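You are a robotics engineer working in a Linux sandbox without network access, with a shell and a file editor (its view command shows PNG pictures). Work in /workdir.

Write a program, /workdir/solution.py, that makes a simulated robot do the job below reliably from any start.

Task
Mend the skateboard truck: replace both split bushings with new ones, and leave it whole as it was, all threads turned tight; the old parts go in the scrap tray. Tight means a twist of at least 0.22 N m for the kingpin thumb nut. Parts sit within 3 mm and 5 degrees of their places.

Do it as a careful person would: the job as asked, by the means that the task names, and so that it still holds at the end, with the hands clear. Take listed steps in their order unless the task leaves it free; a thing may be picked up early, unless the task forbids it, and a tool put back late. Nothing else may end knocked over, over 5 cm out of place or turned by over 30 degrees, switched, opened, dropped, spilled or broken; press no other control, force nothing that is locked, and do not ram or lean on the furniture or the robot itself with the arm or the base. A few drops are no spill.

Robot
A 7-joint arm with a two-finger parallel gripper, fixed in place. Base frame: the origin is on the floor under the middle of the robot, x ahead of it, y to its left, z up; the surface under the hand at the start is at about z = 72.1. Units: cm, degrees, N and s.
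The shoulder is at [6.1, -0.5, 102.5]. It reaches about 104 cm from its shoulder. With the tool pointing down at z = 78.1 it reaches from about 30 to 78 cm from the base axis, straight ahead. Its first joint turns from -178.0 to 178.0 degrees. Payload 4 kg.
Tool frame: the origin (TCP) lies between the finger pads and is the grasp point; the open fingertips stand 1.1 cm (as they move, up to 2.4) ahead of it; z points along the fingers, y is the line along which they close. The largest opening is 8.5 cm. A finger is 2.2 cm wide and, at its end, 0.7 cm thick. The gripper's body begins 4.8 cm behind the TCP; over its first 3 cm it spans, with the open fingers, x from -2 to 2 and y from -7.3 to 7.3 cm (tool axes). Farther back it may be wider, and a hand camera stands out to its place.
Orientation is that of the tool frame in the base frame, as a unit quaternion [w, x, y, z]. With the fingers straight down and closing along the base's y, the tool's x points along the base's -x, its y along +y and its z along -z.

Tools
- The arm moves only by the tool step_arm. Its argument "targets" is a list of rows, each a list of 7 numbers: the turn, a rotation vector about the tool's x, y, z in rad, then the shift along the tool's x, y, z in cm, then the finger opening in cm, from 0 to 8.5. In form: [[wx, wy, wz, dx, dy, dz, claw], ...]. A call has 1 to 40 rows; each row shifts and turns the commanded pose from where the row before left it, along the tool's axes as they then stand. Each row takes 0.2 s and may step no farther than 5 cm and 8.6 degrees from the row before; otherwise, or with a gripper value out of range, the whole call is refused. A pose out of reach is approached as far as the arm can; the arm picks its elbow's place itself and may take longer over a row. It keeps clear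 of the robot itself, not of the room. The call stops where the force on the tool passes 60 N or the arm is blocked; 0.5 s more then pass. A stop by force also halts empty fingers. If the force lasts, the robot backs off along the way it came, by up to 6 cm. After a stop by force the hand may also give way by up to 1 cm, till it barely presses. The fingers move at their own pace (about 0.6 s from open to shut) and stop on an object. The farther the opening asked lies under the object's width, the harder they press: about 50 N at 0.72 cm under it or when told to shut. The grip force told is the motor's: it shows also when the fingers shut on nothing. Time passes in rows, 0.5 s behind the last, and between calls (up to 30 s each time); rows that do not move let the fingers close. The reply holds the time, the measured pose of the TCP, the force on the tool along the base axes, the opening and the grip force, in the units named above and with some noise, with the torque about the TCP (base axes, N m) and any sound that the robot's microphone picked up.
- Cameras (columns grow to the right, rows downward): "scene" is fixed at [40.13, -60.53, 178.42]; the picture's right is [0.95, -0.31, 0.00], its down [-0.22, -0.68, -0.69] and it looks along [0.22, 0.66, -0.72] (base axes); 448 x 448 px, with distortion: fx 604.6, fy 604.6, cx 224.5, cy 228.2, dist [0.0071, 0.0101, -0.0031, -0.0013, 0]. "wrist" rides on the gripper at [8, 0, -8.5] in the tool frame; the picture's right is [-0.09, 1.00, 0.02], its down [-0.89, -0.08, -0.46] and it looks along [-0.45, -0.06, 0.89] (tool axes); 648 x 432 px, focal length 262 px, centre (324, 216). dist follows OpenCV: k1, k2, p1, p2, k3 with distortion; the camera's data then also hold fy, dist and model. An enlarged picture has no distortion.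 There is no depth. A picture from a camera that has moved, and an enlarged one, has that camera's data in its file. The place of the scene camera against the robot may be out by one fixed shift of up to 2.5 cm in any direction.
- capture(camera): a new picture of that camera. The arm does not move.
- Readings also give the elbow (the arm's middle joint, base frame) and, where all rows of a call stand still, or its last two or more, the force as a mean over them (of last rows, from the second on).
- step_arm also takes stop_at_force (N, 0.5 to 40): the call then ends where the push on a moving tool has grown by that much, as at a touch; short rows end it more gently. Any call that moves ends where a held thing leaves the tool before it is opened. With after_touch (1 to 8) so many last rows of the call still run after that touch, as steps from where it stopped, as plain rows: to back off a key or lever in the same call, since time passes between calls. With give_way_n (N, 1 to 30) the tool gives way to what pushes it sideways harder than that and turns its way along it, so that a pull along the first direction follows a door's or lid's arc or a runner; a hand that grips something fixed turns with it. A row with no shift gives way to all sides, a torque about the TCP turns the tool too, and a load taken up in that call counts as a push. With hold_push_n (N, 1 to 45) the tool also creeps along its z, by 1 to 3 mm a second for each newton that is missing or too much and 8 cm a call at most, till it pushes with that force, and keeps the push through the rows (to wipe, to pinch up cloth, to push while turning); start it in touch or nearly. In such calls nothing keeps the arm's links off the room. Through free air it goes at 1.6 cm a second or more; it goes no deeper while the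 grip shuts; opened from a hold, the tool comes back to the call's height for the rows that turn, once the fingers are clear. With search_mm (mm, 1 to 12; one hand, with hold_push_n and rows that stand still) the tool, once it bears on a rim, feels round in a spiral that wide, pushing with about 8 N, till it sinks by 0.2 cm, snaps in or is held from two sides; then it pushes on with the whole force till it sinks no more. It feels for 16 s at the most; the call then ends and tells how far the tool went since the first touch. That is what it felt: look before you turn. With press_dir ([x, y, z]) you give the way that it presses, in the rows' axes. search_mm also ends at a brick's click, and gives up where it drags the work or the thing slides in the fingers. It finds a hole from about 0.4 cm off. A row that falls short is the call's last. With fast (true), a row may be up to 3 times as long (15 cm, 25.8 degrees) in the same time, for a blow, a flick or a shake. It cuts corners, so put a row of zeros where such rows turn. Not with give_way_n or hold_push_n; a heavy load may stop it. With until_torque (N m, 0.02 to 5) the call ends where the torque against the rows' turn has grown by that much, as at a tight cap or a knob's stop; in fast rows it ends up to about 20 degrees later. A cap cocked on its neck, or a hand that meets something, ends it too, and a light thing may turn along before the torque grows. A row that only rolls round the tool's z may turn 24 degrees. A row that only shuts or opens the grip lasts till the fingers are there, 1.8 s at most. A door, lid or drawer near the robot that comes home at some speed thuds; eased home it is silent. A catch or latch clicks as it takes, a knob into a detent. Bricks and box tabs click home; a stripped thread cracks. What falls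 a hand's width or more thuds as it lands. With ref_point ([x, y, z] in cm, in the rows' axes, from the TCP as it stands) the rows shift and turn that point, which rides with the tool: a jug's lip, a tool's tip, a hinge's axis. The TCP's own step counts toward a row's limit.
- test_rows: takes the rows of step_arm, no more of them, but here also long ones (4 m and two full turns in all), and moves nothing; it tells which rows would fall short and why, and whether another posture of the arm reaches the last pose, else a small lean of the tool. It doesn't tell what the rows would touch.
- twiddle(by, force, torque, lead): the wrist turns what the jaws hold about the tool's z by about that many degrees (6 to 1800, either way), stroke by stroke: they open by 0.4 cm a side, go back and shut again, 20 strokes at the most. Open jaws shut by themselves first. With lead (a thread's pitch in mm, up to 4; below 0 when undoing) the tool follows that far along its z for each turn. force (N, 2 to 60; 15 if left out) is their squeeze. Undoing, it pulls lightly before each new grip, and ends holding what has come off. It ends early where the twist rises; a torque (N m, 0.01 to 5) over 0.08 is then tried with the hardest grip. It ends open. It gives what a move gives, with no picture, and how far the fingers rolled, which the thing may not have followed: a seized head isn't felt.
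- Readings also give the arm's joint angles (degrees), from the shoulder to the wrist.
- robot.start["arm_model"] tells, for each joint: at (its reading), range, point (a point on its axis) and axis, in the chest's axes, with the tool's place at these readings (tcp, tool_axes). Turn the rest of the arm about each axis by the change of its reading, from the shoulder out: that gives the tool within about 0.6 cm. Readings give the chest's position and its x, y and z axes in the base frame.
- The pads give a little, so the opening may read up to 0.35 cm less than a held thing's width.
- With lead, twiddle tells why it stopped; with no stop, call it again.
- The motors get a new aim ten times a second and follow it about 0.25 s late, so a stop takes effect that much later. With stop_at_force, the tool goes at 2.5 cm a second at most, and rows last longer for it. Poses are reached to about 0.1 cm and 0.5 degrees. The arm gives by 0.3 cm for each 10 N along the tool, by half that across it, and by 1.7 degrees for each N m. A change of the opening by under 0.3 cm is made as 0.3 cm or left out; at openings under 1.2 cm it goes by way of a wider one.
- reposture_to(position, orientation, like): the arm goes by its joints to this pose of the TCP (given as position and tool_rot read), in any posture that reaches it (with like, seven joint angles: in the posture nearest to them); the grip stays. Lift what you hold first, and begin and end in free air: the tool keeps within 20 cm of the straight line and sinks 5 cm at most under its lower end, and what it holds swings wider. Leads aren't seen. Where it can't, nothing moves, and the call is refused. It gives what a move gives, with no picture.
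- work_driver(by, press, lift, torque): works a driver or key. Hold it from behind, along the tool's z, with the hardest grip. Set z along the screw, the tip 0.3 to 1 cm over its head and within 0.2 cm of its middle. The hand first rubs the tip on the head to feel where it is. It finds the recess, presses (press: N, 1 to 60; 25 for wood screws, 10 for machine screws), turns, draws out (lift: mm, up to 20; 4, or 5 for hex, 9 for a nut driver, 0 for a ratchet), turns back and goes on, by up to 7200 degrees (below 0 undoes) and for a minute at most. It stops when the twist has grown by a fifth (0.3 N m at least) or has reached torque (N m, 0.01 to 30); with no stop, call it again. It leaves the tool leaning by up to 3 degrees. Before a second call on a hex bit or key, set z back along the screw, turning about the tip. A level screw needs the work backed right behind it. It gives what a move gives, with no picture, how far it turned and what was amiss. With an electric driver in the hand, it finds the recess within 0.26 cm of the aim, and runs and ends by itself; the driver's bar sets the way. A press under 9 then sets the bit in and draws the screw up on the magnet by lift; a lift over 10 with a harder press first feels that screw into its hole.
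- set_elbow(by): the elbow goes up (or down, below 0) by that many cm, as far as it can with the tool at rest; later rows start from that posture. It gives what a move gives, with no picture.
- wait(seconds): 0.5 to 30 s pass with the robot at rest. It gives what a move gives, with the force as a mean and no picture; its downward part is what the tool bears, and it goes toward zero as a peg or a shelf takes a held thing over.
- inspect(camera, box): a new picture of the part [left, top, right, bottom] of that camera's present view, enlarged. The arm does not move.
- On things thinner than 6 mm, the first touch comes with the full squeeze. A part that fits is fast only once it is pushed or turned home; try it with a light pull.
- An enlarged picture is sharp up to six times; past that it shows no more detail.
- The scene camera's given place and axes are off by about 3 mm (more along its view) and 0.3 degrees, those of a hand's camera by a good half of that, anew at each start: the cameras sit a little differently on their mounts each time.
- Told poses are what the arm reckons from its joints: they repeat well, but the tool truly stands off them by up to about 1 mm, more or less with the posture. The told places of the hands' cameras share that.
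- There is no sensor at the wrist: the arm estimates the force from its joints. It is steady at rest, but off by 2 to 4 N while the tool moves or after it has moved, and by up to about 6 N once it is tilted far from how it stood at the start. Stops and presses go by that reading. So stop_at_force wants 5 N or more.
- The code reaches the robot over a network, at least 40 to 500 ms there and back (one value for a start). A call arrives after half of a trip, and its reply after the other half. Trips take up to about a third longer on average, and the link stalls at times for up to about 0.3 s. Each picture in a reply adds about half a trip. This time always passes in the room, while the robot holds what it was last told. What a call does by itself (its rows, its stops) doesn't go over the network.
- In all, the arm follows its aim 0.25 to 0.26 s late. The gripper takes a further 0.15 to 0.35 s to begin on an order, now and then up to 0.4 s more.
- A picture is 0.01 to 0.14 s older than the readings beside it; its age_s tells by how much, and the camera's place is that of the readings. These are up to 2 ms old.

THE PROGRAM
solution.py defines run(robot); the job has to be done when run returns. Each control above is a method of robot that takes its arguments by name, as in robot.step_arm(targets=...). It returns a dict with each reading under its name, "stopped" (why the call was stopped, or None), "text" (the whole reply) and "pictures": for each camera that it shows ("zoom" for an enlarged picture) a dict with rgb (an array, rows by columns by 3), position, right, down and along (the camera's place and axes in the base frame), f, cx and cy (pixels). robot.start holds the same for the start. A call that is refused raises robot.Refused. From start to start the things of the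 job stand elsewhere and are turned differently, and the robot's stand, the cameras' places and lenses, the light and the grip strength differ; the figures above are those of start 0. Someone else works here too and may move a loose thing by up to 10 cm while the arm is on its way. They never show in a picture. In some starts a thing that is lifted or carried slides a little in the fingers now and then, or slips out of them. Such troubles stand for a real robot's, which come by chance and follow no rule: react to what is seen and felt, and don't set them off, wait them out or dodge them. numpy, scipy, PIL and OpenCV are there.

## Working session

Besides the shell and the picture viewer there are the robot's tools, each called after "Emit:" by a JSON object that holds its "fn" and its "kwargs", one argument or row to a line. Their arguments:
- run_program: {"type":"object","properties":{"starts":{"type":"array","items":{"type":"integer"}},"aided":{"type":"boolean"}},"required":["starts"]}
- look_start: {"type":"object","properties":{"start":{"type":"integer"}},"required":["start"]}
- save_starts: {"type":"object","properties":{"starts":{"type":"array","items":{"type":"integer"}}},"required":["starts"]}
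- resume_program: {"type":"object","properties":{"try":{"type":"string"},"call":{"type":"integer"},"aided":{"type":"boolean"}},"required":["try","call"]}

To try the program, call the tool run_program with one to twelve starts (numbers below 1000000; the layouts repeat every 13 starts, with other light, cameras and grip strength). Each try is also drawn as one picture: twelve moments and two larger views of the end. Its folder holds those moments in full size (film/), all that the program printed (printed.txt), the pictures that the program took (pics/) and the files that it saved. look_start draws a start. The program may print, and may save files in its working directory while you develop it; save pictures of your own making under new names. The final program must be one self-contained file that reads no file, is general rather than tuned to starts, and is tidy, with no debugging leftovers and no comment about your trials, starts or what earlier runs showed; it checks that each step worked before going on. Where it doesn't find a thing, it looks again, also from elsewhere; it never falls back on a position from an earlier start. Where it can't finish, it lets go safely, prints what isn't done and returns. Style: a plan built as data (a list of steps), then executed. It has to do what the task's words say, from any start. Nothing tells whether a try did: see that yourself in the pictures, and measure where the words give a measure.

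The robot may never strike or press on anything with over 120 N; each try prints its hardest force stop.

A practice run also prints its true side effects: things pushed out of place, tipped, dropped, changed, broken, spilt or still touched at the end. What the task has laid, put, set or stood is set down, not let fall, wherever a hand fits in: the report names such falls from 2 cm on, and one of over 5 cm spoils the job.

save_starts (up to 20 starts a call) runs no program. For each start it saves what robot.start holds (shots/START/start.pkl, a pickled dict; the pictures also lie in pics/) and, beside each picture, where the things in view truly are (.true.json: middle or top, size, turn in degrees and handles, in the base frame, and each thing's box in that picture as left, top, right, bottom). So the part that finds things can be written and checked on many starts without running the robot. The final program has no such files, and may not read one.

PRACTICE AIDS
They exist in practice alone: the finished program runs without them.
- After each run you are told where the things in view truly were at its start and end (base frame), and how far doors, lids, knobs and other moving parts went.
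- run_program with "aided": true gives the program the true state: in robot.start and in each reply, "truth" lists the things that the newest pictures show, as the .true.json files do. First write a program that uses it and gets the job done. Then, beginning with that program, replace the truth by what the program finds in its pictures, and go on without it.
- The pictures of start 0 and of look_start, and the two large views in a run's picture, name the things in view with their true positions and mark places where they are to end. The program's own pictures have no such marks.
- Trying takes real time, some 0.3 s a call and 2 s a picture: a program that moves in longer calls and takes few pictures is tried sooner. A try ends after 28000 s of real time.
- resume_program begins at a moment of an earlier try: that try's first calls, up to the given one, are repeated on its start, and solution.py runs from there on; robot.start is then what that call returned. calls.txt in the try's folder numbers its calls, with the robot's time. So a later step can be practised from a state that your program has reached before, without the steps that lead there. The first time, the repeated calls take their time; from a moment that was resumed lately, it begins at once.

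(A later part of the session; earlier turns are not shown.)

Emit:
{"fn": "run_program", "kwargs": {
  "starts": [1,2,3,5,6,7,9,10,11,12],
  "aided": true
}}

```text
start 1: the program ran to its end; ended at 780 s after 210 calls; force stops 0; side effects: none; picture: runs/021_start1/film.png
truly, at the start (base frame, cm): barrel bushing middle [24.2, 61.7, 72.6], turned 2.0 degrees; wheeled truck hanger middle [50.7, 43.5, 82.1], turned -52.0 degrees; barrel bushing middle [24.3, 55.4, 72.6], turned 55.0 degrees; kingpin thumb nut middle [52.0, 41.8, 84.4], turned -150.0 degrees; split bushing middle [52.0, 41.8, 82.5], turned -52.0 degrees; scrap tray inside top [37.2, 68.3, 71.9], turned -38.0 degrees; spares tray middle [25.2, 58.2, 72.1], turned -66.0 degrees
truly, at the end (base frame, cm): barrel bushing middle [52.0, 41.9, 82.5], turned -124.0 degrees; wheeled truck hanger middle [50.7, 43.5, 82.1], turned -52.0 degrees; kingpin thumb nut middle [52.0, 41.8, 84.1], turned 102.0 degrees; split bushing middle [38.2, 66.4, 72.6], turned 96.0 degrees; split bushing middle [37.7, 69.8, 72.6], turned 66.0 degrees; scrap tray inside top [37.2, 68.4, 71.9], turned -37.0 degrees; spares tray middle [25.2, 58.2, 72.1], turned -66.0 degrees
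Done: both bushings are replaced, the nut is tight and the old ones lie in the scrap tray.

start 2: the program ran to its end; ended at 958 s after 236 calls; force stops 0; side effects: none; picture: runs/021_start2/film.png
truly, at the start (base frame, cm): barrel bushing middle [54.7, 20.1, 72.6], turned -16.0 degrees; wheeled truck hanger middle [71.5, -0.4, 82.1], turned -92.0 degrees; barrel bushing middle [60.3, 12.1, 72.6], turned 99.0 degrees; kingpin thumb nut middle [71.4, -2.6, 84.1], turned -92.0 degrees; split bushing middle [71.4, -2.6, 82.4], turned -92.0 degrees; scrap tray inside top [77.9, 25.5, 71.9], turned -101.0 degrees
truly, at the end (base frame, cm): wheeled truck hanger middle [71.6, -0.4, 82.1], turned -92.0 degrees; barrel bushing middle [71.5, -2.6, 82.4], turned -72.0 degrees; kingpin thumb nut middle [71.4, -2.6, 84.1], turned 69.0 degrees; split bushing middle [76.0, 23.8, 72.6], turned 20.0 degrees; split bushing middle [79.1, 26.4, 72.6], turned 20.0 degrees; scrap tray inside top [78.0, 25.5, 71.9], turned -101.0 degrees; spares tray middle [58.4, 17.0, 72.1], turned -46.0 degrees; truck leaflet middle [96.9, 3.9, 84.7], turned -92.0 degrees; scrap tray middle [78.0, 25.5, 73.0], turned -101.0 degrees
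Setback (fit the new upper bushing): the hand cannot get at it
Done: both bushings are replaced, the nut is tight and the old ones lie in the scrap tray.

start 3: the program ran to its end; ended at 814 s after 222 calls; force stops 0; side effects: none; picture: runs/021_start3/film.png
truly, at the start (base frame, cm): barrel bushing middle [59.5, 25.8, 73.2], turned -173.0 degrees; wheeled truck hanger middle [69.3, 1.1, 82.7], turned -92.0 degrees; barrel bushing middle [55.0, 21.2, 73.2], turned -12.0 degrees; kingpin thumb nut middle [69.2, -1.1, 84.9], turned 168.0 degrees; split bushing middle [69.2, -1.1, 81.1], turned -92.0 degrees; split bushing middle [69.2, -1.1, 83.1], turned -92.0 degrees; scrap tray inside top [82.8, 25.9, 72.5], turned -89.0 degrees; spares tray middle [59.0, 24.0, 72.7], turned -137.0 degrees
truly, at the end (base frame, cm): barrel bushing middle [69.2, -1.1, 83.1], turned 123.0 degrees; wheeled truck hanger middle [69.4, 1.1, 82.7], turned -92.0 degrees; barrel bushing middle [69.3, -1.1, 81.1], turned -149.0 degrees; kingpin thumb nut middle [69.2, -1.1, 84.8], turned 66.0 degrees; split bushing middle [82.2, 25.8, 73.2], turned 19.0 degrees; split bushing middle [85.2, 26.6, 73.2], turned 22.0 degrees; scrap tray inside top [82.9, 25.9, 72.5], turned -89.0 degrees; spares tray middle [59.0, 24.0, 72.7], turned -137.0 degrees; truck leaflet middle [91.8, -6.5, 85.4], turned -93.0 degrees
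Setback (scrap the lower split bushing): stopped in row 14: the held thing left the tool; the commanded pose is now the measured one
Done: both bushings are replaced, the nut is tight and the old ones lie in the scrap tray.

start 5: the program ran to its end; ended at 922 s after 248 calls; force stops 0; side effects: none; picture: runs/021_start5/film.png
truly, at the start (base frame, cm): barrel bushing middle [55.1, 20.7, 73.2], turned -35.0 degrees; wheeled truck hanger middle [66.6, -2.2, 82.7], turned -97.0 degrees; barrel bushing middle [53.4, 12.0, 73.2], turned -82.0 degrees; kingpin thumb nut middle [66.4, -4.4, 84.7], turned -97.0 degrees; split bushing middle [66.4, -4.4, 83.0], turned -97.0 degrees; scrap tray inside top [75.4, 21.3, 72.5], turned -90.0 degrees; spares tray middle [54.7, 17.4, 72.7], turned -116.0 degrees
truly, at the end (base frame, cm): wheeled truck hanger middle [66.7, -2.3, 82.7], turned -97.0 degrees; barrel bushing middle [66.4, -4.4, 83.0], turned 129.0 degrees; kingpin thumb nut middle [66.4, -4.4, 84.7], turned -114.0 degrees; split bushing middle [74.4, 19.2, 73.2], turned 47.0 degrees; split bushing middle [76.7, 21.8, 73.2], turned 47.0 degrees; scrap tray inside top [75.4, 21.3, 72.5], turned -90.0 degrees; spares tray middle [54.7, 17.4, 72.7], turned -116.0 degrees; scrap tray middle [75.4, 21.3, 73.6], turned -90.0 degrees; truck leaflet middle [93.6, -8.6, 85.3], turned -105.0 degrees
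Done: both bushings are replaced, the nut is tight and the old ones lie in the scrap tray.

start 6: the program ran to its end; ended at 809 s after 209 calls; force stops 0; side effects: none; picture: runs/021_start6/film.png
truly, at the start (base frame, cm): barrel bushing middle [31.0, 56.8, 72.2], turned -59.0 degrees; wheeled truck hanger middle [50.2, 50.7, 81.7], turned -46.0 degrees; barrel bushing middle [35.4, 54.2, 72.2], turned 65.0 degrees; kingpin thumb nut middle [51.8, 49.1, 83.7], turned -46.0 degrees; split bushing middle [51.8, 49.1, 80.0], turned -46.0 degrees; split bushing middle [51.8, 49.1, 82.0], turned -46.0 degrees; scrap tray inside top [39.7, 74.1, 71.5], turned -40.0 degrees
truly, at the end (base frame, cm): barrel bushing middle [51.8, 49.1, 80.0], turned -151.0 degrees; wheeled truck hanger middle [50.3, 50.7, 81.7], turned -46.0 degrees; barrel bushing middle [51.8, 49.0, 82.0], turned 20.0 degrees; kingpin thumb nut middle [51.8, 49.1, 83.7], turned 28.0 degrees; split bushing middle [39.3, 73.0, 72.2], turned 66.0 degrees; split bushing middle [40.6, 76.4, 72.2], turned 69.0 degrees; scrap tray inside top [39.8, 74.3, 71.5], turned -40.0 degrees; spares tray middle [33.7, 57.6, 71.7], turned -44.0 degrees; scrap tray middle [39.8, 74.3, 72.6], turned -40.0 degrees
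Done: both bushings are replaced, the nut is tight and the old ones lie in the scrap tray.

start 7: the program ran to its end; ended at 842 s after 227 calls; force stops 0; side effects: none; picture: runs/021_start7/film.png
truly, at the start (base frame, cm): barrel bushing middle [51.6, 25.1, 72.6], turned -38.0 degrees; wheeled truck hanger middle [64.0, -5.3, 82.1], turned -89.0 degrees; barrel bushing middle [53.1, 18.1, 72.6], turned 126.0 degrees; kingpin thumb nut middle [64.1, -7.5, 84.3], turned 51.0 degrees; split bushing middle [64.1, -7.5, 80.5], turned -89.0 degrees; split bushing middle [64.1, -7.5, 82.5], turned -89.0 degrees; scrap tray inside top [71.2, 16.5, 71.9], turned -94.0 degrees
truly, at the end (base frame, cm): barrel bushing middle [64.1, -7.5, 82.5], turned -158.0 degrees; wheeled truck hanger middle [64.1, -5.3, 82.1], turned -89.0 degrees; barrel bushing middle [64.1, -7.5, 80.5], turned -7.0 degrees; kingpin thumb nut middle [64.1, -7.5, 84.1], turned 41.0 degrees; split bushing middle [73.3, 14.3, 72.6], turned -17.0 degrees; split bushing middle [70.5, 17.2, 72.6], turned 45.0 degrees; scrap tray inside top [71.4, 16.6, 71.9], turned -93.0 degrees; spares tray middle [53.6, 23.1, 72.1], turned -72.0 degrees; scrap tray middle [71.4, 16.6, 73.0], turned -93.0 degrees
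Done: both bushings are replaced, the nut is tight and the old ones lie in the scrap tray.

start 9: the program ran to its end; ended at 906 s after 222 calls; force stops 0; side effects: none; picture: runs/021_start9/film.png
truly, at the start (base frame, cm): barrel bushing middle [57.1, 43.9, 72.3], turned 72.0 degrees; wheeled truck hanger middle [71.8, 21.3, 81.8], turned -85.0 degrees; barrel bushing middle [59.1, 37.2, 72.3], turned 126.0 degrees; kingpin thumb nut middle [72.0, 19.2, 83.9], turned -85.0 degrees; split bushing middle [72.0, 19.2, 80.2], turned -85.0 degrees; split bushing middle [72.0, 19.2, 82.2], turned -85.0 degrees; scrap tray inside top [76.8, 51.0, 71.6], turned -99.0 degrees
truly, at the end (base frame, cm): barrel bushing middle [72.0, 19.2, 80.2], turned 2.0 degrees; wheeled truck hanger middle [71.8, 21.4, 81.8], turned -85.0 degrees; barrel bushing middle [72.1, 19.2, 82.2], turned -4.0 degrees; kingpin thumb nut middle [72.0, 19.2, 83.9], turned -164.0 degrees; split bushing middle [76.1, 50.0, 72.3], turned 39.0 degrees; split bushing middle [78.4, 52.7, 72.3], turned 31.0 degrees; scrap tray inside top [77.0, 51.2, 71.6], turned -99.0 degrees; spares tray middle [59.2, 40.9, 71.8], turned -46.0 degrees
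Setback (set the thumb nut on the thread): the fingers missed it
Done: both bushings are replaced, the nut is tight and the old ones lie in the scrap tray.

start 10: the program ran to its end; ended at 858 s after 227 calls; force stops 0; side effects: none; picture: runs/021_start10/film.png
truly, at the start (base frame, cm): barrel bushing middle [58.1, 33.8, 74.0], turned -15.0 degrees; wheeled truck hanger middle [71.9, 10.9, 83.5], turned -84.0 degrees; barrel bushing middle [54.4, 26.2, 74.0], turned -9.0 degrees; kingpin thumb nut middle [72.2, 8.7, 85.7], turned 100.0 degrees; split bushing middle [72.2, 8.7, 81.8], turned -84.0 degrees; split bushing middle [72.2, 8.7, 83.8], turned -84.0 degrees; scrap tray inside top [77.1, 34.0, 73.3], turned -68.0 degrees; spares tray middle [57.6, 28.9, 73.5], turned -115.0 degrees
truly, at the end (base frame, cm): barrel bushing middle [72.2, 8.8, 81.8], turned 176.0 degrees; wheeled truck hanger middle [72.0, 10.9, 83.5], turned -83.0 degrees; barrel bushing middle [72.2, 8.8, 83.8], turned -108.0 degrees; kingpin thumb nut middle [72.2, 8.7, 85.5], turned -9.0 degrees; split bushing middle [75.4, 34.3, 74.0], turned 27.0 degrees; split bushing middle [78.7, 34.8, 74.0], turned 26.0 degrees; scrap tray inside top [77.3, 34.1, 73.3], turned -68.0 degrees; spares tray middle [57.6, 28.9, 73.5], turned -115.0 degrees; truck leaflet middle [96.7, 6.0, 86.1], turned -85.0 degrees; scrap tray middle [77.3, 34.1, 74.4], turned -68.0 degrees
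Done: both bushings are replaced, the nut is tight and the old ones lie in the scrap tray.

start 11: the program ran to its end; ended at 1026 s after 299 calls; force stops 0; side effects: none; picture: runs/021_start11/film.png
truly, at the start (base frame, cm): barrel bushing middle [58.1, 18.6, 72.8], turned 32.0 degrees; wheeled truck hanger middle [65.4, -7.8, 82.3], turned -85.0 degrees; barrel bushing middle [62.9, 15.8, 72.8], turned 76.0 degrees; kingpin thumb nut middle [65.6, -10.0, 84.5], turned -175.0 degrees; split bushing middle [65.6, -10.0, 82.6], turned -85.0 degrees; scrap tray inside top [77.0, 18.2, 72.1], turned -119.0 degrees
truly, at the end (base frame, cm): wheeled truck hanger middle [65.5, -7.9, 82.3], turned -85.0 degrees; kingpin thumb nut middle [65.6, -10.0, 84.3], turned 168.0 degrees; split bushing middle [75.2, 15.1, 72.8], turned 45.0 degrees; split bushing middle [76.6, 18.4, 72.8], turned 15.0 degrees; scrap tray inside top [77.1, 18.2, 72.1], turned -119.0 degrees; truck leaflet middle [93.0, -13.6, 84.9], turned -81.0 degrees; spares tray middle [55.4, 25.2, 72.3], turned -49.0 degrees; scrap tray middle [77.1, 18.2, 73.2], turned -119.0 degrees
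Setback (lift off the hanger and lay it aside): stopped in row 5: the held thing left the tool; the commanded pose is now the measured one
Done: both bushings are replaced, the nut is tight and the old ones lie in the scrap tray.

start 12: the program ran to its end; ended at 893 s after 215 calls; force stops 0; side effects: none; picture: runs/021_start12/film.png
truly, at the start (base frame, cm): barrel bushing middle [26.3, 57.1, 72.8], turned 117.0 degrees; wheeled truck hanger middle [50.1, 50.9, 82.3], turned -50.0 degrees; barrel bushing middle [31.9, 53.3, 72.8], turned 86.0 degrees; kingpin thumb nut middle [51.6, 49.3, 84.3], turned -50.0 degrees; split bushing middle [51.6, 49.3, 82.6], turned -50.0 degrees; scrap tray inside top [41.3, 74.3, 72.1], turned -53.0 degrees
truly, at the end (base frame, cm): wheeled truck hanger middle [50.2, 50.9, 82.3], turned -50.0 degrees; barrel bushing middle [51.5, 49.3, 82.6], turned -10.0 degrees; kingpin thumb nut middle [51.6, 49.3, 84.3], turned 24.0 degrees; split bushing middle [41.2, 72.9, 72.8], turned 65.0 degrees; split bushing middle [41.8, 76.4, 72.8], turned 70.0 degrees; scrap tray inside top [41.3, 74.3, 72.1], turned -53.0 degrees; spares tray middle [29.9, 56.8, 72.3], turned -39.0 degrees; scrap tray middle [41.3, 74.3, 73.2], turned -53.0 degrees
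Done: both bushings are replaced, the nut is tight and the old ones lie in the scrap tray.
```

```bash
cd /workdir && ls && ls runs | tail -20 && wc -l src/*.py && cat dev/build.sh dev/t_log.py dev/t_job.py dev/lg.sh
```

```text
__pycache__
data
dev
pics
runs
shots
solution.py
src
start0
018_start9
019_start2
020_start1
020_start11
020_start2
020_start3
020_start4
020_start6
020_start8
020_start9
021_start1
021_start10
021_start11
021_start12
021_start2
021_start3
021_start5
021_start6
021_start7
021_start9
   95 src/a_head.py
   83 src/b_shapes.py
  132 src/c_parts.py
  178 src/d_vision.py
  120 src/e_arm.py
  250 src/f_bench.py
  288 src/g_job.py
   67 src/h_plan.py
 1213 total
#!/bin/bash
# usage: build.sh [tail files...]
cd /workdir; cat src/*.py "$@" > solution.py; python3 -m py_compile solution.py && wc -l solution.py


# ---- development only
import pickle
np.set_printoptions(precision=2, suppress=True, linewidth=200)
_look, _call = Arm.look, Arm.call
_n = [0]
TRUTH = [None]
class _Spy:
    def __init__(s, robot): s.r = robot; s.n = 0; s.start = robot.start; s.Refused = robot.Refused
    def __getattr__(s, name):
        def f(**kw):
            s.n += 1
            s.last = getattr(s.r, name)(**kw)
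            if s.last.get('truth'): TRUTH[0] = s.last['truth']
            return s.last
        return f
def look(self, point=None, radius=None, tag=''):
    pic = _look(self, point, radius)
    r = self.robot.last; d = dict(r['pictures']['wrist' if point is None else 'zoom'])
    png = cv2.imencode('.png', np.ascontiguousarray(d['rgb']))[1]; d['rgb'] = None
    x, y, z, w = Rotation.from_matrix(self.tool.R).as_quat()
    pic.n = self.robot.n
    pickle.dump(dict(pic=d, png=png, p=self.tool.p, q=[w, x, y, z], gap=self.gap, shift=self.camera_shift.copy(), truth=r.get('truth'), point=point, tag=tag), open('m%03d.pkl' % self.robot.n, 'wb'))
    return pic
def call(self, name, **kw):
    r = _call(self, name, **kw)
    skip = ('time','position','tool_rot','ft_force','wrist_torque','finger_gap','finger_force','joint angles','elbow','chest position','chest axes','truth','pictures','mean force','stopped')
    extra = [l[:150] for l in r['text'].split('\n') if l.split(':')[0] not in skip and not l.startswith(('joints allow','stopped'))]
    print('   .%d %s%s t%.0f' % (self.robot.n, name if name != 'step_arm' else 'r%d' % len(kw['targets']), {k: v for k, v in kw.items() if k != 'targets'} or '', r['time']), self.tool.p, 'J7 %.0f' % self.roll, np.degrees(self.tool.z[:2]).round(1), 'F', r['ft_force'], 'gap', self.gap, self.squeeze, (r['stopped'] or '')[:110], extra or '')
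    return r
Arm.look, Arm.call = look, call
def truth(name): return [t for t in TRUTH[0] or [] if name in t['name']]
def show(pose): return '%s yaw %.1f z %s' % (pose.p, heading_of(pose.R[:, 0]), np.degrees(pose.z).round(1))
import builtins, time, traceback
_log = open('log.txt', 'w')
_out = builtins.print
def print(*a):
    t = ' '.join(str(x) for x in a)
    _log.write(t + '\n'); _log.flush()
    if t.startswith(('Setback', 'Done', 'Not done', '!')): _out(t[:170])
NAMES = {id(v): k for k, v in list(globals().items()) if isinstance(v, Kind)}
TNAME = dict(NUT='thumb', HANGER='hanger', OLD_BUSHING='split', NEW_BUSHING='barrel', SCRAP_TRAY='scrap tray', SPARES_TRAY='spares', TRUCK='thumb')
_match, _carry = match, carry_out
JOB = [None]
def match(kind, guesses, pictures, radius, slack):
    s, p = _match(kind, guesses, pictures, radius, slack)
    who = traceback.extract_stack()[-2].name
    T = [t for t in truth(TNAME[NAMES[id(kind)]]) if 'centre' in t]
    t = min(T, key=lambda t: np.linalg.norm(t['centre'] - p.p)) if T else None
    job = JOB[0]
    rel = ('hand ' + show(kind.regarded(p.inverse() @ job.arm.tool))) if who == 'see_grip' else ('truck ' + show(job.truck.inverse() @ p)) if job and job.truck else ''
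    print('  M', who, NAMES[id(kind)], [q.n for q in pictures], '%.2f' % s, show(p), '|', rel, '| err %s y%s t%s' % (p.p - t['centre'], t['yaw'], t['tilt']) if t else '')
    pickle.dump((who, NAMES[id(kind)], [q.n for q in pictures], s, p.p, p.R), open('fits.pkl', 'ab'))
    return s, p
def state(job):
    P = lambda p: p and (p.p, p.R)
    return dict(truck=P(job.truck), shift=job.arm.camera_shift, things={k: P(t.pose) for k, t in job.things.items()}, mount=P(job.arm.mount))
def restore(job, s):
    job.place_truck(Pose(*s['truck'])); job.arm.camera_shift = np.array(s['shift'])
    for k, p in s['things'].items(): job.things[k].pose = p and Pose(*p)
def carry_out(job, text, *a):
    JOB[0] = job
    print('STEP', text, 'call', job.arm.robot.n)
    pickle.dump((text, job.arm.robot.n, state(job)), open('states.pkl', 'ab'))
    ok = _carry(job, text, *a)
    if 'measure' in text: print('TRUCK', show(job.truck), job.arm.camera_shift)
    return ok
_run = run
def run(robot):
    _run(_Spy(robot))
_find = Bench.find
def find(self, thing):
    if self.arm.robot.n > 650: raise SystemExit('too many calls')
    return _find(self, thing)
Bench.find = find
#!/bin/bash
# lg.sh run pattern before after
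grep -B${3:-3} -A${4:-10} -m${5:-1} -- "$2" /workdir/runs/$1/log.txt | sed -E "s/stopped in row ([0-9]+): the force on the tool changed.*/TOUCH \1/; s/'stop_at_force': /f/; s/  +/ /g; s/\[ /[/g; s/ \]/]/g; s/ -?57\.[0-9]\]/]/g" | cut -c1-${W:-190}
```

```bash
cd /workdir && cat src/a_head.py src/b_shapes.py src/c_parts.py src/d_vision.py
```

```text
"""Replace both split bushings of a skateboard truck.

The parts are found in the wrist camera's pictures by fitting their outlines, also while they are held.
Lengths are in cm, angles in degrees and forces in N; places are in the base frame unless said otherwise.
"""
import itertools

import cv2
import numpy as np
from numpy.lib.stride_tricks import sliding_window_view
from scipy.spatial import ConvexHull
from scipy.spatial.transform import Rotation

# ---------------------------------------------------------------- geometry

EX, EY, UP = np.eye(3)


def turn(axis, angle):
    return Rotation.from_rotvec(np.radians(angle) * np.asarray(axis, float)).as_matrix()


def rotvec(R):
    return Rotation.from_matrix(R).as_rotvec()


def unit(v):
    return v / np.maximum(np.linalg.norm(v, axis=-1, keepdims=True), 1e-9)


def level(v):
    return v * [1, 1, 0]


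def way(heading):
    return turn(UP, heading)[:, 0]


def heading_of(v):
    return np.degrees(np.arctan2(v[1], v[0]))


def wrap(angle):
    return (angle + 180) % 360 - 180


def angle_between(a, b):
    return np.degrees(np.arctan2(np.linalg.norm(np.cross(a, b)), a @ b))


def turn_between(a, b):
    """The angle by which two poses differ."""
    return np.degrees(np.linalg.norm(rotvec(a.R.T @ b.R)))


def swing(a, b):
    """The shortest turn from direction a to direction b."""
    return turn(unit(np.cross(a, b)), angle_between(a, b))


def pointing_down(heading, lean=0.0):
    """The tool downward, its camera looking toward the heading. A lean turns the camera's view steeper."""
    return turn(UP, heading) @ turn(EY, 180 + lean)


class Pose:
    def __init__(self, p=(0, 0, 0), R=np.eye(3)):
        self.p, self.R = np.array(p, float), np.array(R, float)

    def __matmul__(self, other):
        return Pose(self.at(other.p), self.R @ other.R)

    def __add__(self, shift):
        return Pose(self.p + shift, self.R)

    def at(self, local):
        return np.asarray(local, float) @ self.R.T + self.p

    def local(self, points):
        return (points - self.p) @ self.R

    def inverse(self):
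        return Pose(-self.p @ self.R, self.R.T)

    def turned(self, R):
        return Pose(self.p, R @ self.R)

    @property
    def z(self):
        return self.R[:, 2]


def corners(xs, ys, zs):
    return np.array(list(itertools.product(xs, ys, zs)), float)



# ---------------------------------------------------------------- shapes

AROUND = np.linspace(0, 2 * np.pi, 60, endpoint=False)


def ring(height, radius, lobes=0.0, depth=None, shift=(0, 0)):
    """A cross-section: a circle, a five-lobed curve or an ellipse."""
    wave = lobes * np.cos(5 * AROUND)
    return np.stack([shift[0] + (radius + wave) * np.cos(AROUND),
                     shift[1] + ((depth or radius) + wave) * np.sin(AROUND), np.full_like(AROUND, height)], -1)


def oblong(height, length, width, corner):
    """A cross-section: a rectangle with round corners."""
    half = np.array([length, width]) / 2
    square = np.c_[np.cos(AROUND), np.sin(AROUND)]
    outline = half * square / np.abs(square).max(1, keepdims=True)
    core = outline.clip(corner - half, half - corner)
    return np.c_[core + corner * unit(outline - core), np.full_like(AROUND, height)]


def hull_planes(points):
    return np.unique(ConvexHull(points).equations.round(4), axis=0)


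def path_inside(planes, points, eye):
    """How far each line from a point to the eye runs inside a convex body."""
    slope = unit(eye - points) @ planes[:, :3].T
    slope[np.abs(slope) < 1e-9] = 1e-9
    crossing = -(points @ planes[:, :3].T + planes[:, 3]) / slope
    return np.where(slope > 0, crossing, 1e9).min(1) - np.where(slope < 0, crossing, 0).max(1).clip(0)


class Solid:
    """A nearly convex body, spanned by rings. If it is sharp, each ring shows as an edge."""

    def __init__(self, rings, place=Pose(), sharp=True):
        self.rings, self.sharp = place.at(np.array(rings)), sharp
        self.axis = unit(self.rings[-1].mean(0) - self.rings[0].mean(0))
        self.points = self.rings[:, ::3].reshape(-1, 3)
        self.tangents = unit(np.roll(self.rings, -1, 1) - np.roll(self.rings, 1, 1))
        self.normals = unit(np.cross(self.tangents[1:] + self.tangents[:-1], np.diff(self.rings, axis=0)))
        self.planes = hull_planes(self.points)

    def edges(self, eye):
        """Points and directions of the rims and flanks that face the eye."""
        facing = np.sum(self.normals * (eye - self.rings[1:]), -1)
        front = np.vstack([(self.rings[0] - eye) @ self.axis, facing, (eye - self.rings[-1]) @ self.axis]) > 0
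        rims = (front[1:] | front[:-1]) & self.sharp
        points, tangents = [self.rings[rims]], [self.tangents[rims]]
        for i, j in np.argwhere(facing * np.roll(facing, 1, 1) < 0):
            share = facing[i, j] / (facing[i, j] - facing[i, j - 1])
            a, b = (1 - share) * self.rings[i:i + 2, j] + share * self.rings[i:i + 2, j - 1]
            count = int(np.linalg.norm(b - a) / 0.14)
            points.append(np.linspace(a, b, count + 2)[1:-1])
            tangents.append(np.tile(unit(b - a), (count, 1)))
        return np.vstack(points), np.vstack(tangents)


def fingertip(gap):
    """How far the fingertips stand ahead of the TCP."""
    return 2.4 - 5.7 + np.sqrt(5.7 ** 2 - (gap / 2 - 0.63) ** 2)


def finger_pieces(gap):
    """Corner points of the pads, their backs and their links, in the tool frame."""
    tip, inner = fingertip(gap), gap / 2
    pad = corners((-1.1, 1.1), (inner, inner + 0.7), (tip - 3.75, tip))
    back = corners((-0.8, 0.8), (inner + 0.7, inner + 1.4), (tip - 4.5, tip - 0.9))
    link = np.vstack([corners((-1.5, 1.5), (inner + 0.1, inner + 2.2), (tip - 3.9,)),
                      corners((-2, 2), (0.9, 5.0 + 0.27 * gap), (-7.8,)),
                      corners((-2, 2), (3.9 + 0.4 * gap,), (-4.8,))])
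    return [piece * [1, side, 1] for side in (1, -1) for piece in (pad, back, link)]


def hand_points(*gaps):
    """Points all over the wrist, its cameras and the fingers at these openings, in the tool frame."""
    pieces = [corners((-4, 4), (-4.5, 4.5), (-7, -31)), corners((4, 10.5), (-4.5, 4.5), (-7, -12)),
              corners((-7.5, 9.5), (-4.5, 4.5), (-10, -22))]
    pieces += [piece for gap in gaps for piece in finger_pieces(gap)]
    return np.unique(np.vstack([np.linspace(p[:, None], p[None], 7).reshape(-1, 3) for p in pieces]).round(2), axis=0)


# ---------------------------------------------------------------- what the things look like


class Kind:
    """A sort of thing, round its middle. Its first solid is the one that it is best told by.

    paint are points that show its colour (hue from, hue to, saturation from, saturation to); grain is the number
    of pixels to the cm that it is searched at; rests are the ways it can lie, each with the turns worth trying.
    """

    def __init__(self, solids, paint, colour, grain, rests):
        self.solids, self.paint, self.colour, self.grain, self.rests = solids, np.vstack(paint), colour, grain, rests
        self.points = np.vstack([solid.points for solid in solids])
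        self.radius = np.linalg.norm(self.points, axis=1).max()
        self.blocks = [solid.points for solid in solids]
        self.sure = 0.4 if len(solids) > 2 else 0.5  # the score from which a match is believed

    def bottom(self, pose):
        return pose.at(self.points)[:, 2].min()

    def turned(self, pose):
        return [pose.turned(turn(UP, yaw)) for yaw in self.rests[0][1]]

    def lying(self, spot):
        """All the poses in which it may lie on a spot."""
        poses = [Pose(R=turn(UP, yaw) @ rest) for rest, yaws in self.rests for yaw in yaws]
        return [pose + (spot - self.bottom(pose) * UP) for pose in poses]


class Tray(Kind):
    def __init__(self, length, width, height, taper, colour):
        rings = [oblong(0, length - taper, width - taper, 1), oblong(height, length, width, 1.1),
                 oblong(height, length - 0.5, width - 0.5, 0.9)]
        super().__init__([Solid(rings)], [oblong(height, length - 2, width - 2, 1)], colour, 4,
                         [(UPRIGHT, range(0, 180, 6))])
        wall = np.stack([rings[1], oblong(height, length - 1.2, width - 1.2, 1)], 1)
        self.blocks = [oblong(TRAY_FLOOR, length, width, 1), *np.concatenate([wall, np.roll(wall, 1, 0)], 1)]


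class Part(Kind):
    """A kind that goes on the kingpin.

    bore is the foot of its hole; twins are the turns that leave it alike; grip is the tool's pose for fitting it,
    which may also be turned by the yaws; width is the fingers' gap on it; opened and closed are openings to ask for.
    """

    def __init__(self, *looks, bore, twins, grip, yaws, lean, width, opened, closed):
        super().__init__(*looks)
        self.bore, self.twins, self.grip = np.array(bore), np.array(twins), grip
        self.lean, self.width, self.opened, self.closed = lean, width, opened, closed
        self.grips = [Pose(R=turn(UP, yaw) @ turn(EX, lean)) @ grip @ Pose(R=turn(UP, flip))
                      for yaw in yaws for lean in range(0, 360, 15) for flip in (0, 180)]

    def regarded(self, grip):
        """The same grip on that twin of the part on which it is most like the grip for fitting."""
        return Pose(R=self.twins[np.einsum("nij,jk,ik->n", self.twins, grip.R, self.grip.R).argmax()]) @ grip

    def suits_fitting(self, grip):
        grip = self.regarded(grip)
        return angle_between(grip.z, self.grip.z) < self.lean and np.linalg.norm(grip.p - self.grip.p) < 2


def bushing(colour):
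    profile = [(-0.7, 0.62), (-0.7, 1.1), (-0.6, 1.2), (0.6, 1.2), (0.7, 1.1), (0.7, 0.62)]
    return Part([Solid([ring(*corner) for corner in profile])], [ring(-0.7, 0.87), ring(0, 1.2), ring(0.7, 0.87)],
                colour, 16, [(UPRIGHT, [0]), (turn(EY, 90), range(0, 180, 15))],
                bore=(0, 0, -0.7), twins=SPINS + [turn(EX, 180) @ spin for spin in SPINS],
                grip=Pose((0, 0, 1.85), pointing_down(90)), yaws=range(0, 180, 15), lean=10,
                width=2.3, opened=3.9, closed=1.7)


def thumb_nut():
    washer = [(-0.965, 0.53), (-0.965, 1.3), (-0.81, 1.3), (-0.81, 0.9)]
    knob = [(-0.565, 0.9), (-0.565, 1.439, 0.064), (-0.405, 1.575, 0.072), (0.775, 1.575, 0.072),
            (0.935, 1.439, 0.064), (0.965, 0.846), (0.965, 0.593)]
    return Part([Solid([ring(*corner) for corner in profile]) for profile in (knob, washer)],
                [ring(0.2, 1.6), ring(0.95, 1.15)], BLUE, 14,
                [(UPRIGHT, range(0, 72, 18)), (turn(EY, -90), range(0, 360, 15)), (turn(EY, 180), range(0, 72, 24))],
                bore=(0, 0, -0.965), twins=SPINS,
                grip=Pose((0, 0, 1.55), pointing_down(90)), yaws=range(0, 180, 15), lean=10,
                width=3.13, opened=4.8, closed=0)


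def hanger():
    axle = Pose(R=np.column_stack([EY, UP, EX]))
    eye = [(-0.6, 0.63), (-0.6, 1.67), (-0.54, 1.73), (-0.06, 1.73), (0, 1.67), (0, 0.63)]
    wheel = [(-1.815, 1.576), (-1.815, 2.5), (-1.415, 2.907), (1.415, 2.907), (1.815, 2.5), (1.815, 1.576)]
    half = [(7, 0.68, 0.68, (0, 0)), (4.2, 0.87, 0.86, (0, -0.09)), (1.5, 1.64, 1.21, (-0.09, -0.37))]
    sections = [(-x, *rest) for x, *rest in half] + [(0, 1.75, 1.25, (-0.11, -0.4))] + half[::-1]
    body = [ring(x, width, depth=height, shift=shift) for x, width, height, shift in sections]
    solids = [Solid([ring(*corner) for corner in eye], Pose((0, -3.205, -0.547))),
              Solid([ring(-3.3, 0.45), ring(-1.4, 0.55)], Pose((0, 1.2, 0)), sharp=False),
              *(Solid([ring(x + middle, r) for x, r in wheel], axle) for middle in (-8.625, 8.625)),
              *(Solid(piece, axle, sharp=False) for piece in (body[:2], body[1:-1], body[-2:]))]
    return Part(solids, [axle.at(section) for section in body[1:-1]], METAL, 5,
                [(turn(EX, roll), range(0, 360, 6)) for roll in (17, -59, 140)],
                bore=(0, -3.205, -1.147), twins=[UPRIGHT],
                grip=Pose(R=turn(EX, -8)) @ Pose((-8.625, -2.25, 0.8), pointing_down(90)), yaws=(0, 180), lean=25,
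                width=3.6, opened=5, closed=0)


BLUE, GREEN, BROWN, RED = (172, 245, 0.35, 1), (75, 155, 0.2, 1), (-15, 55, 0.25, 1), (-25, 22, 0.45, 1)
WHITE, METAL = (0, 360, 0, 0.4), (0, 360, 0, 0.6)
UPRIGHT, SPINS, TRAY_FLOOR = np.eye(3), [turn(UP, yaw) for yaw in range(0, 360, 3)], 0.4
OLD_BUSHING, NEW_BUSHING, NUT, HANGER = bushing(BROWN), bushing(GREEN), thumb_nut(), hanger()
SCRAP_TRAY, SPARES_TRAY = Tray(14, 11, 2.95, 0.3, RED), Tray(15, 10, 1.2, 0.7, WHITE)

# The truck's frame: its origin is the foot of the kingpin, x runs along the axle, y from the kingpin to the axle.
TABLE, DECK, THREAD_START, PIN_TOP = -8.23, -2.5, 0.9, 4.8
LOWER_SEAT, HANGER_SEAT = Pose((0, 0, 0.7)), Pose((0, 3.205, 2.547))
UPPER_SEAT, NUT_SEAT = Pose((0, 0, 2.7)), Pose((0, 0, 4.365))
KINGPIN = [Solid([ring(0, 0.48), ring(PIN_TOP, 0.48)])]
TRUCK = Kind([Solid(s.rings, seat, s.sharp) for kind, seat in ((NUT, NUT_SEAT), (HANGER, HANGER_SEAT))
              for s in kind.solids], [NUT_SEAT.at(NUT.paint), ring(DECK, 3, shift=(3, -6))], BLUE, 5,
             [(UPRIGHT, range(0, 360, 5))])
FIXTURES = {
    "deck": oblong(DECK, 19.4, 66, 9.6) - 17.5 * EY,
    "strap": corners((-10.6, 10.6), (-22.2, -19), (DECK + 0.4,)),
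    "feet of the strap": corners((-13.5, 13.5), (-22.2, -19), (TABLE + 0.8,)),
    "baseplate": corners((-2.9, 2.9), (-2.3, 6.3), (-1.2,)),
    "pivot cup": ring(0, 1.2, shift=(0, 4.4)),
    "kingpin": ring(PIN_TOP, 1.1),
    "other truck": corners((-10.6, 10.6), (-37, -28), (5.5,)),
}
LEAFLET_FOOT = 13


def leaflet(foot, end):
    """Blocks for the room that the leaflet may take up behind the board, sloping back from its foot."""
    return [corners((foot + 0.36 * z, 45), (-30, end), (TABLE + z + 1,)) for z in range(4, 27)]


# ---------------------------------------------------------------- pictures

# How far a guess may be out: three shifts and three turns, in the base axes.
FREE, NEAR, FLAT = (1, 1, 1, 20, 20, 20), (1, 1, 0.15, 6, 6, 20), (1, 1, 0.02, 0.1, 0.1, 20)
LEVEL, ON_PIN = (1, 1, 1, 0.05, 0.05, 20), (0.03, 0.03, 0.5, 0.3, 0.3, 20)
BORDER = 80  # pixels round the maps, for sliding over their rim


class Picture:
    """A picture with its camera, and the hand as it stood. The camera's place is corrected by shift."""

    def __init__(self, data, tool, gap, shift=(0, 0, 0)):
        self.rgb = cv2.GaussianBlur(np.asarray(data["rgb"], np.float32), (0, 0), 0.7)
        self.hsv = cv2.cvtColor(self.rgb / 255, cv2.COLOR_RGB2HSV)
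        self.camera = Pose(data["position"], np.column_stack([data[k] for k in ("right", "down", "along")]))
        self.camera += tool.R @ shift
        self.eye, self.f, self.centre = self.camera.p, data["f"], np.array([data["cx"], data["cy"]]) - 0.5
        self.size = np.array(self.rgb.shape[1::-1])
        self.tool, self.cover = tool, [(hull_planes(piece), tool) for piece in finger_pieces(gap)]
        self.known_maps = {}

    def behind(self, solids, pose):
        """Note that these solids hide what lies behind them."""
        self.cover += [(solid.planes, pose) for solid in solids]
        return self

    def pixels(self, points):
        q = self.camera.local(points)
        return self.centre + self.f * q[..., :2] / np.maximum(q[..., 2:], 0.1)

    def scale(self, point):
        """Pixels to the cm at that point."""
        return self.f / max(self.camera.local(point)[2], 1.0)

    def on_level(self, uv, z):
        """Where the pixels' rays meet the height z."""
        xy = (np.asarray(uv, float) - self.centre) / self.f
        rays = np.concatenate([xy, np.ones_like(xy[..., :1])], -1) @ self.camera.R.T
        return self.eye + rays * (z - self.eye[2]) / np.minimum(rays[..., 2:], -0.01)

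    def shows(self, points, cover=()):
        uv = self.pixels(points)
        seen = np.all((uv > 3) & (uv < self.size - 4), -1)
        for planes, pose in [*cover, *self.cover]:
            seen[seen] = path_inside(planes, pose.local(points[seen]), pose.local(self.eye)) < 0.2
        return seen

    def edges(self, kind, pose):
        """Points and directions of the edges that a thing would show, and which of them are its first solid's.

        Gives None if too little of that solid is in view.
        """
        edges = [solid.edges(pose.local(self.eye)) for solid in kind.solids]
        points, tangents = map(np.vstack, zip(*edges))
        first = np.arange(len(points)) < len(edges[0][0])
        seen = self.shows(pose.at(points), [(solid.planes, pose) for solid in kind.solids])
        return (pose.at(points[seen]), tangents[seen] @ pose.R.T, first[seen]) if seen[first].mean() > 0.15 else None

    def mask(self, colour):
        hue, saturation = self.hsv[..., 0], self.hsv[..., 1]
        return ((hue - colour[0]) % 360 <= colour[1] - colour[0]) & (saturation == saturation.clip(*colour[2:]))

    def bleach(self, points):
        """Take the colour out of the patch that these points span."""
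        cv2.fillConvexPoly(self.hsv, cv2.convexHull(np.rint(self.pixels(points)).astype(np.int32)), (0, 0, 0))

    def paint_pixels(self, kind, pose):
        points = pose.at(kind.paint)
        return self.pixels(points[self.shows(points, [(solid.planes, pose) for solid in kind.solids])])

    def painted(self, kind, pose):
        """The share of a thing's surface that has its colour."""
        u, v = np.rint(self.paint_pixels(kind, pose)).astype(int).T
        return self.mask(kind.colour)[v, u].sum() / max(len(u), 5)

    def sample(self, uv):
        uv = uv.astype(np.float32)
        return cv2.remap(self.rgb, uv[..., 0], uv[..., 1], cv2.INTER_LINEAR, borderMode=cv2.BORDER_REPLICATE)

    def nearest_edges(self, points, tangents, spread):
        """Look across each model edge for a picture edge about spread cm away at most.

        Gives the directions looked in, the distances in pixels and how clear the edges are (0 to 1).
        """
        uv = self.pixels(points)
        along = unit(self.pixels(points + 0.01 * tangents) - uv)
        across = along[:, ::-1] * [1, -1]
        sigma = max(spread * self.scale(points.mean(0)), 0.8)
        steps = np.arange(-int(2.5 * sigma) - 3, int(2.5 * sigma) + 4)
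        line = uv[:, None] + steps[:, None] * across[:, None]
        colour = sum(self.sample(line + k * along[:, None]) for k in (-3, -1.5, 0, 1.5, 3)) / 5
        slope = np.linalg.norm(colour[:, 2:] - colour[:, :-2], axis=-1) / (colour[:, 1:-1].mean(-1) + 40)
        before, here, after = slope[:, :-2], slope[:, 1:-1], slope[:, 2:]
        clear = (here >= before) * (here > after) * here ** 2 / (here ** 2 + 0.07 ** 2)
        offset = steps[2:-2] + (0.5 * (after - before) / np.maximum(2 * here - before - after, 1e-6)).clip(-1, 1)
        clear *= np.exp(-0.5 * (offset / sigma) ** 2)
        best = np.arange(len(uv)), clear.argmax(1)
        return across, offset[best], clear[best]

    def maps(self, zoom, colour):
        """Of the shrunken picture: how clearly an edge runs in each of eight directions, and where the colour is."""
        if (zoom, colour) not in self.known_maps:
            small, mask = (cv2.resize(np.float32(image), None, fx=zoom, fy=zoom, interpolation=cv2.INTER_AREA)
                           for image in (self.rgb, self.mask(colour)))
            light = 4 * (small.mean(-1, keepdims=True) + 40)
            du, dv = cv2.Sobel(small, -1, 1, 0) / light, cv2.Sobel(small, -1, 0, 1) / light
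            energy = np.array([np.sum((dv * np.cos(a) - du * np.sin(a)) ** 2, -1) for a in np.arange(8) * np.pi / 8])
            edges = energy / (energy + 0.12 ** 2) * (energy / (energy + np.roll(energy, 4, 0) + 1e-9)) ** 4
            edges = [cv2.GaussianBlur(cv2.dilate(edge, None), (0, 0), 1) for edge in edges]
            self.known_maps[zoom, colour] = np.pad(np.float32([*edges, mask]), [(0, 0), (BORDER,) * 2, (BORDER,) * 2])
        return self.known_maps[zoom, colour]


def score_of(all_edges, first_edges, paint):
    """The score of a match (0 to 1), from how well all edges, those of the first solid and the colour agree."""
    return np.sqrt(all_edges * first_edges) * np.minimum(1.5 * paint, 1)


def slide(kind, pose, picture, radius):
    """Slide a thing level, by up to radius, to where it matches the picture best. Gives the score and the pose."""
    edges = picture.edges(kind, pose)
    if not edges:
        return 0.0, pose
    zoom = min(2 ** (round(2 * np.log2(kind.grain / picture.scale(pose.p))) / 2), 1)
    reach = min(int(radius * zoom * picture.scale(pose.p)), BORDER - 1)
    windows = sliding_window_view(picture.maps(zoom, kind.colour), (2 * reach + 1,) * 2, (1, 2))

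    def mean_window(layers, pixels):
        u, v = ((pixels + 0.5) * zoom).astype(int).T + BORDER - reach
        return windows[layers, v, u].sum(0) / max(len(u), 5)

    points, tangents, first = (part[::len(part) // 200 + 1] for part in edges)
    uv = picture.pixels(points)
    directions = np.rint(heading_of((picture.pixels(points + 0.01 * tangents) - uv).T) / 22.5).astype(int) % 8
    scores = score_of(mean_window(directions, uv), mean_window(directions[first], uv[first]),
                      mean_window(8, picture.paint_pixels(kind, pose)))
    shift = (np.array(np.unravel_index(scores.argmax(), scores.shape)[::-1]) - reach) / zoom
    middle = points.mean(0)
    return scores.max(), pose + (picture.on_level(picture.pixels(middle) + shift, middle[2]) - middle)


def refine(kind, pose, pictures, slack):
    """Draw a thing's edges onto the pictures' edges. Gives the score and the pose."""
    prior = 1 / np.r_[slack[:3], np.radians(slack[3:])] ** 2
    start = pose
    for width in np.r_[np.geomspace(2 / kind.grain, 0.025, 9), 0.025, 0.025]:
        normal = np.diag(prior)
        pull = prior * np.r_[start.p - pose.p, rotvec(start.R @ pose.R.T)]
        agreement = []
        for picture in pictures:
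            edges = picture.edges(kind, pose)
            if not edges:
                return 0.0, start
            points, tangents, first = edges
            across, offset, weight = picture.nearest_edges(points, tangents, width)
            q = picture.camera.local(points)
            slope = np.c_[across, -np.sum(across * q[:, :2], 1) / q[:, 2]] * (picture.f / q[:, 2:])
            slope = slope @ picture.camera.R.T
            J = np.c_[slope, np.cross(points - pose.p, slope)]
            W = weight / (2 + 6 * width * picture.scale(pose.p)) ** 2
            normal += J.T @ (W[:, None] * J)
            pull += J.T @ (W * offset)
            agreement.append((weight.mean(), weight[first].mean()))
        step = np.linalg.solve(normal, pull)
        pose = Pose(pose.p + step[:3], Rotation.from_rotvec(step[3:]).as_matrix() @ pose.R)
    return score_of(*np.mean(agreement, 0), pictures[0].painted(kind, pose)), pose


def best_first(hits):
    return sorted(hits, key=lambda hit: -hit[0])


def match(kind, guesses, pictures, radius, slack):
    """The score and pose of the best fit near any of the guesses."""
    hits = best_first(slide(kind, guess, pictures[0], radius) for guess in guesses)
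    return best_first(refine(kind, pose, pictures, slack) for _, pose in hits[:8])[0]
```

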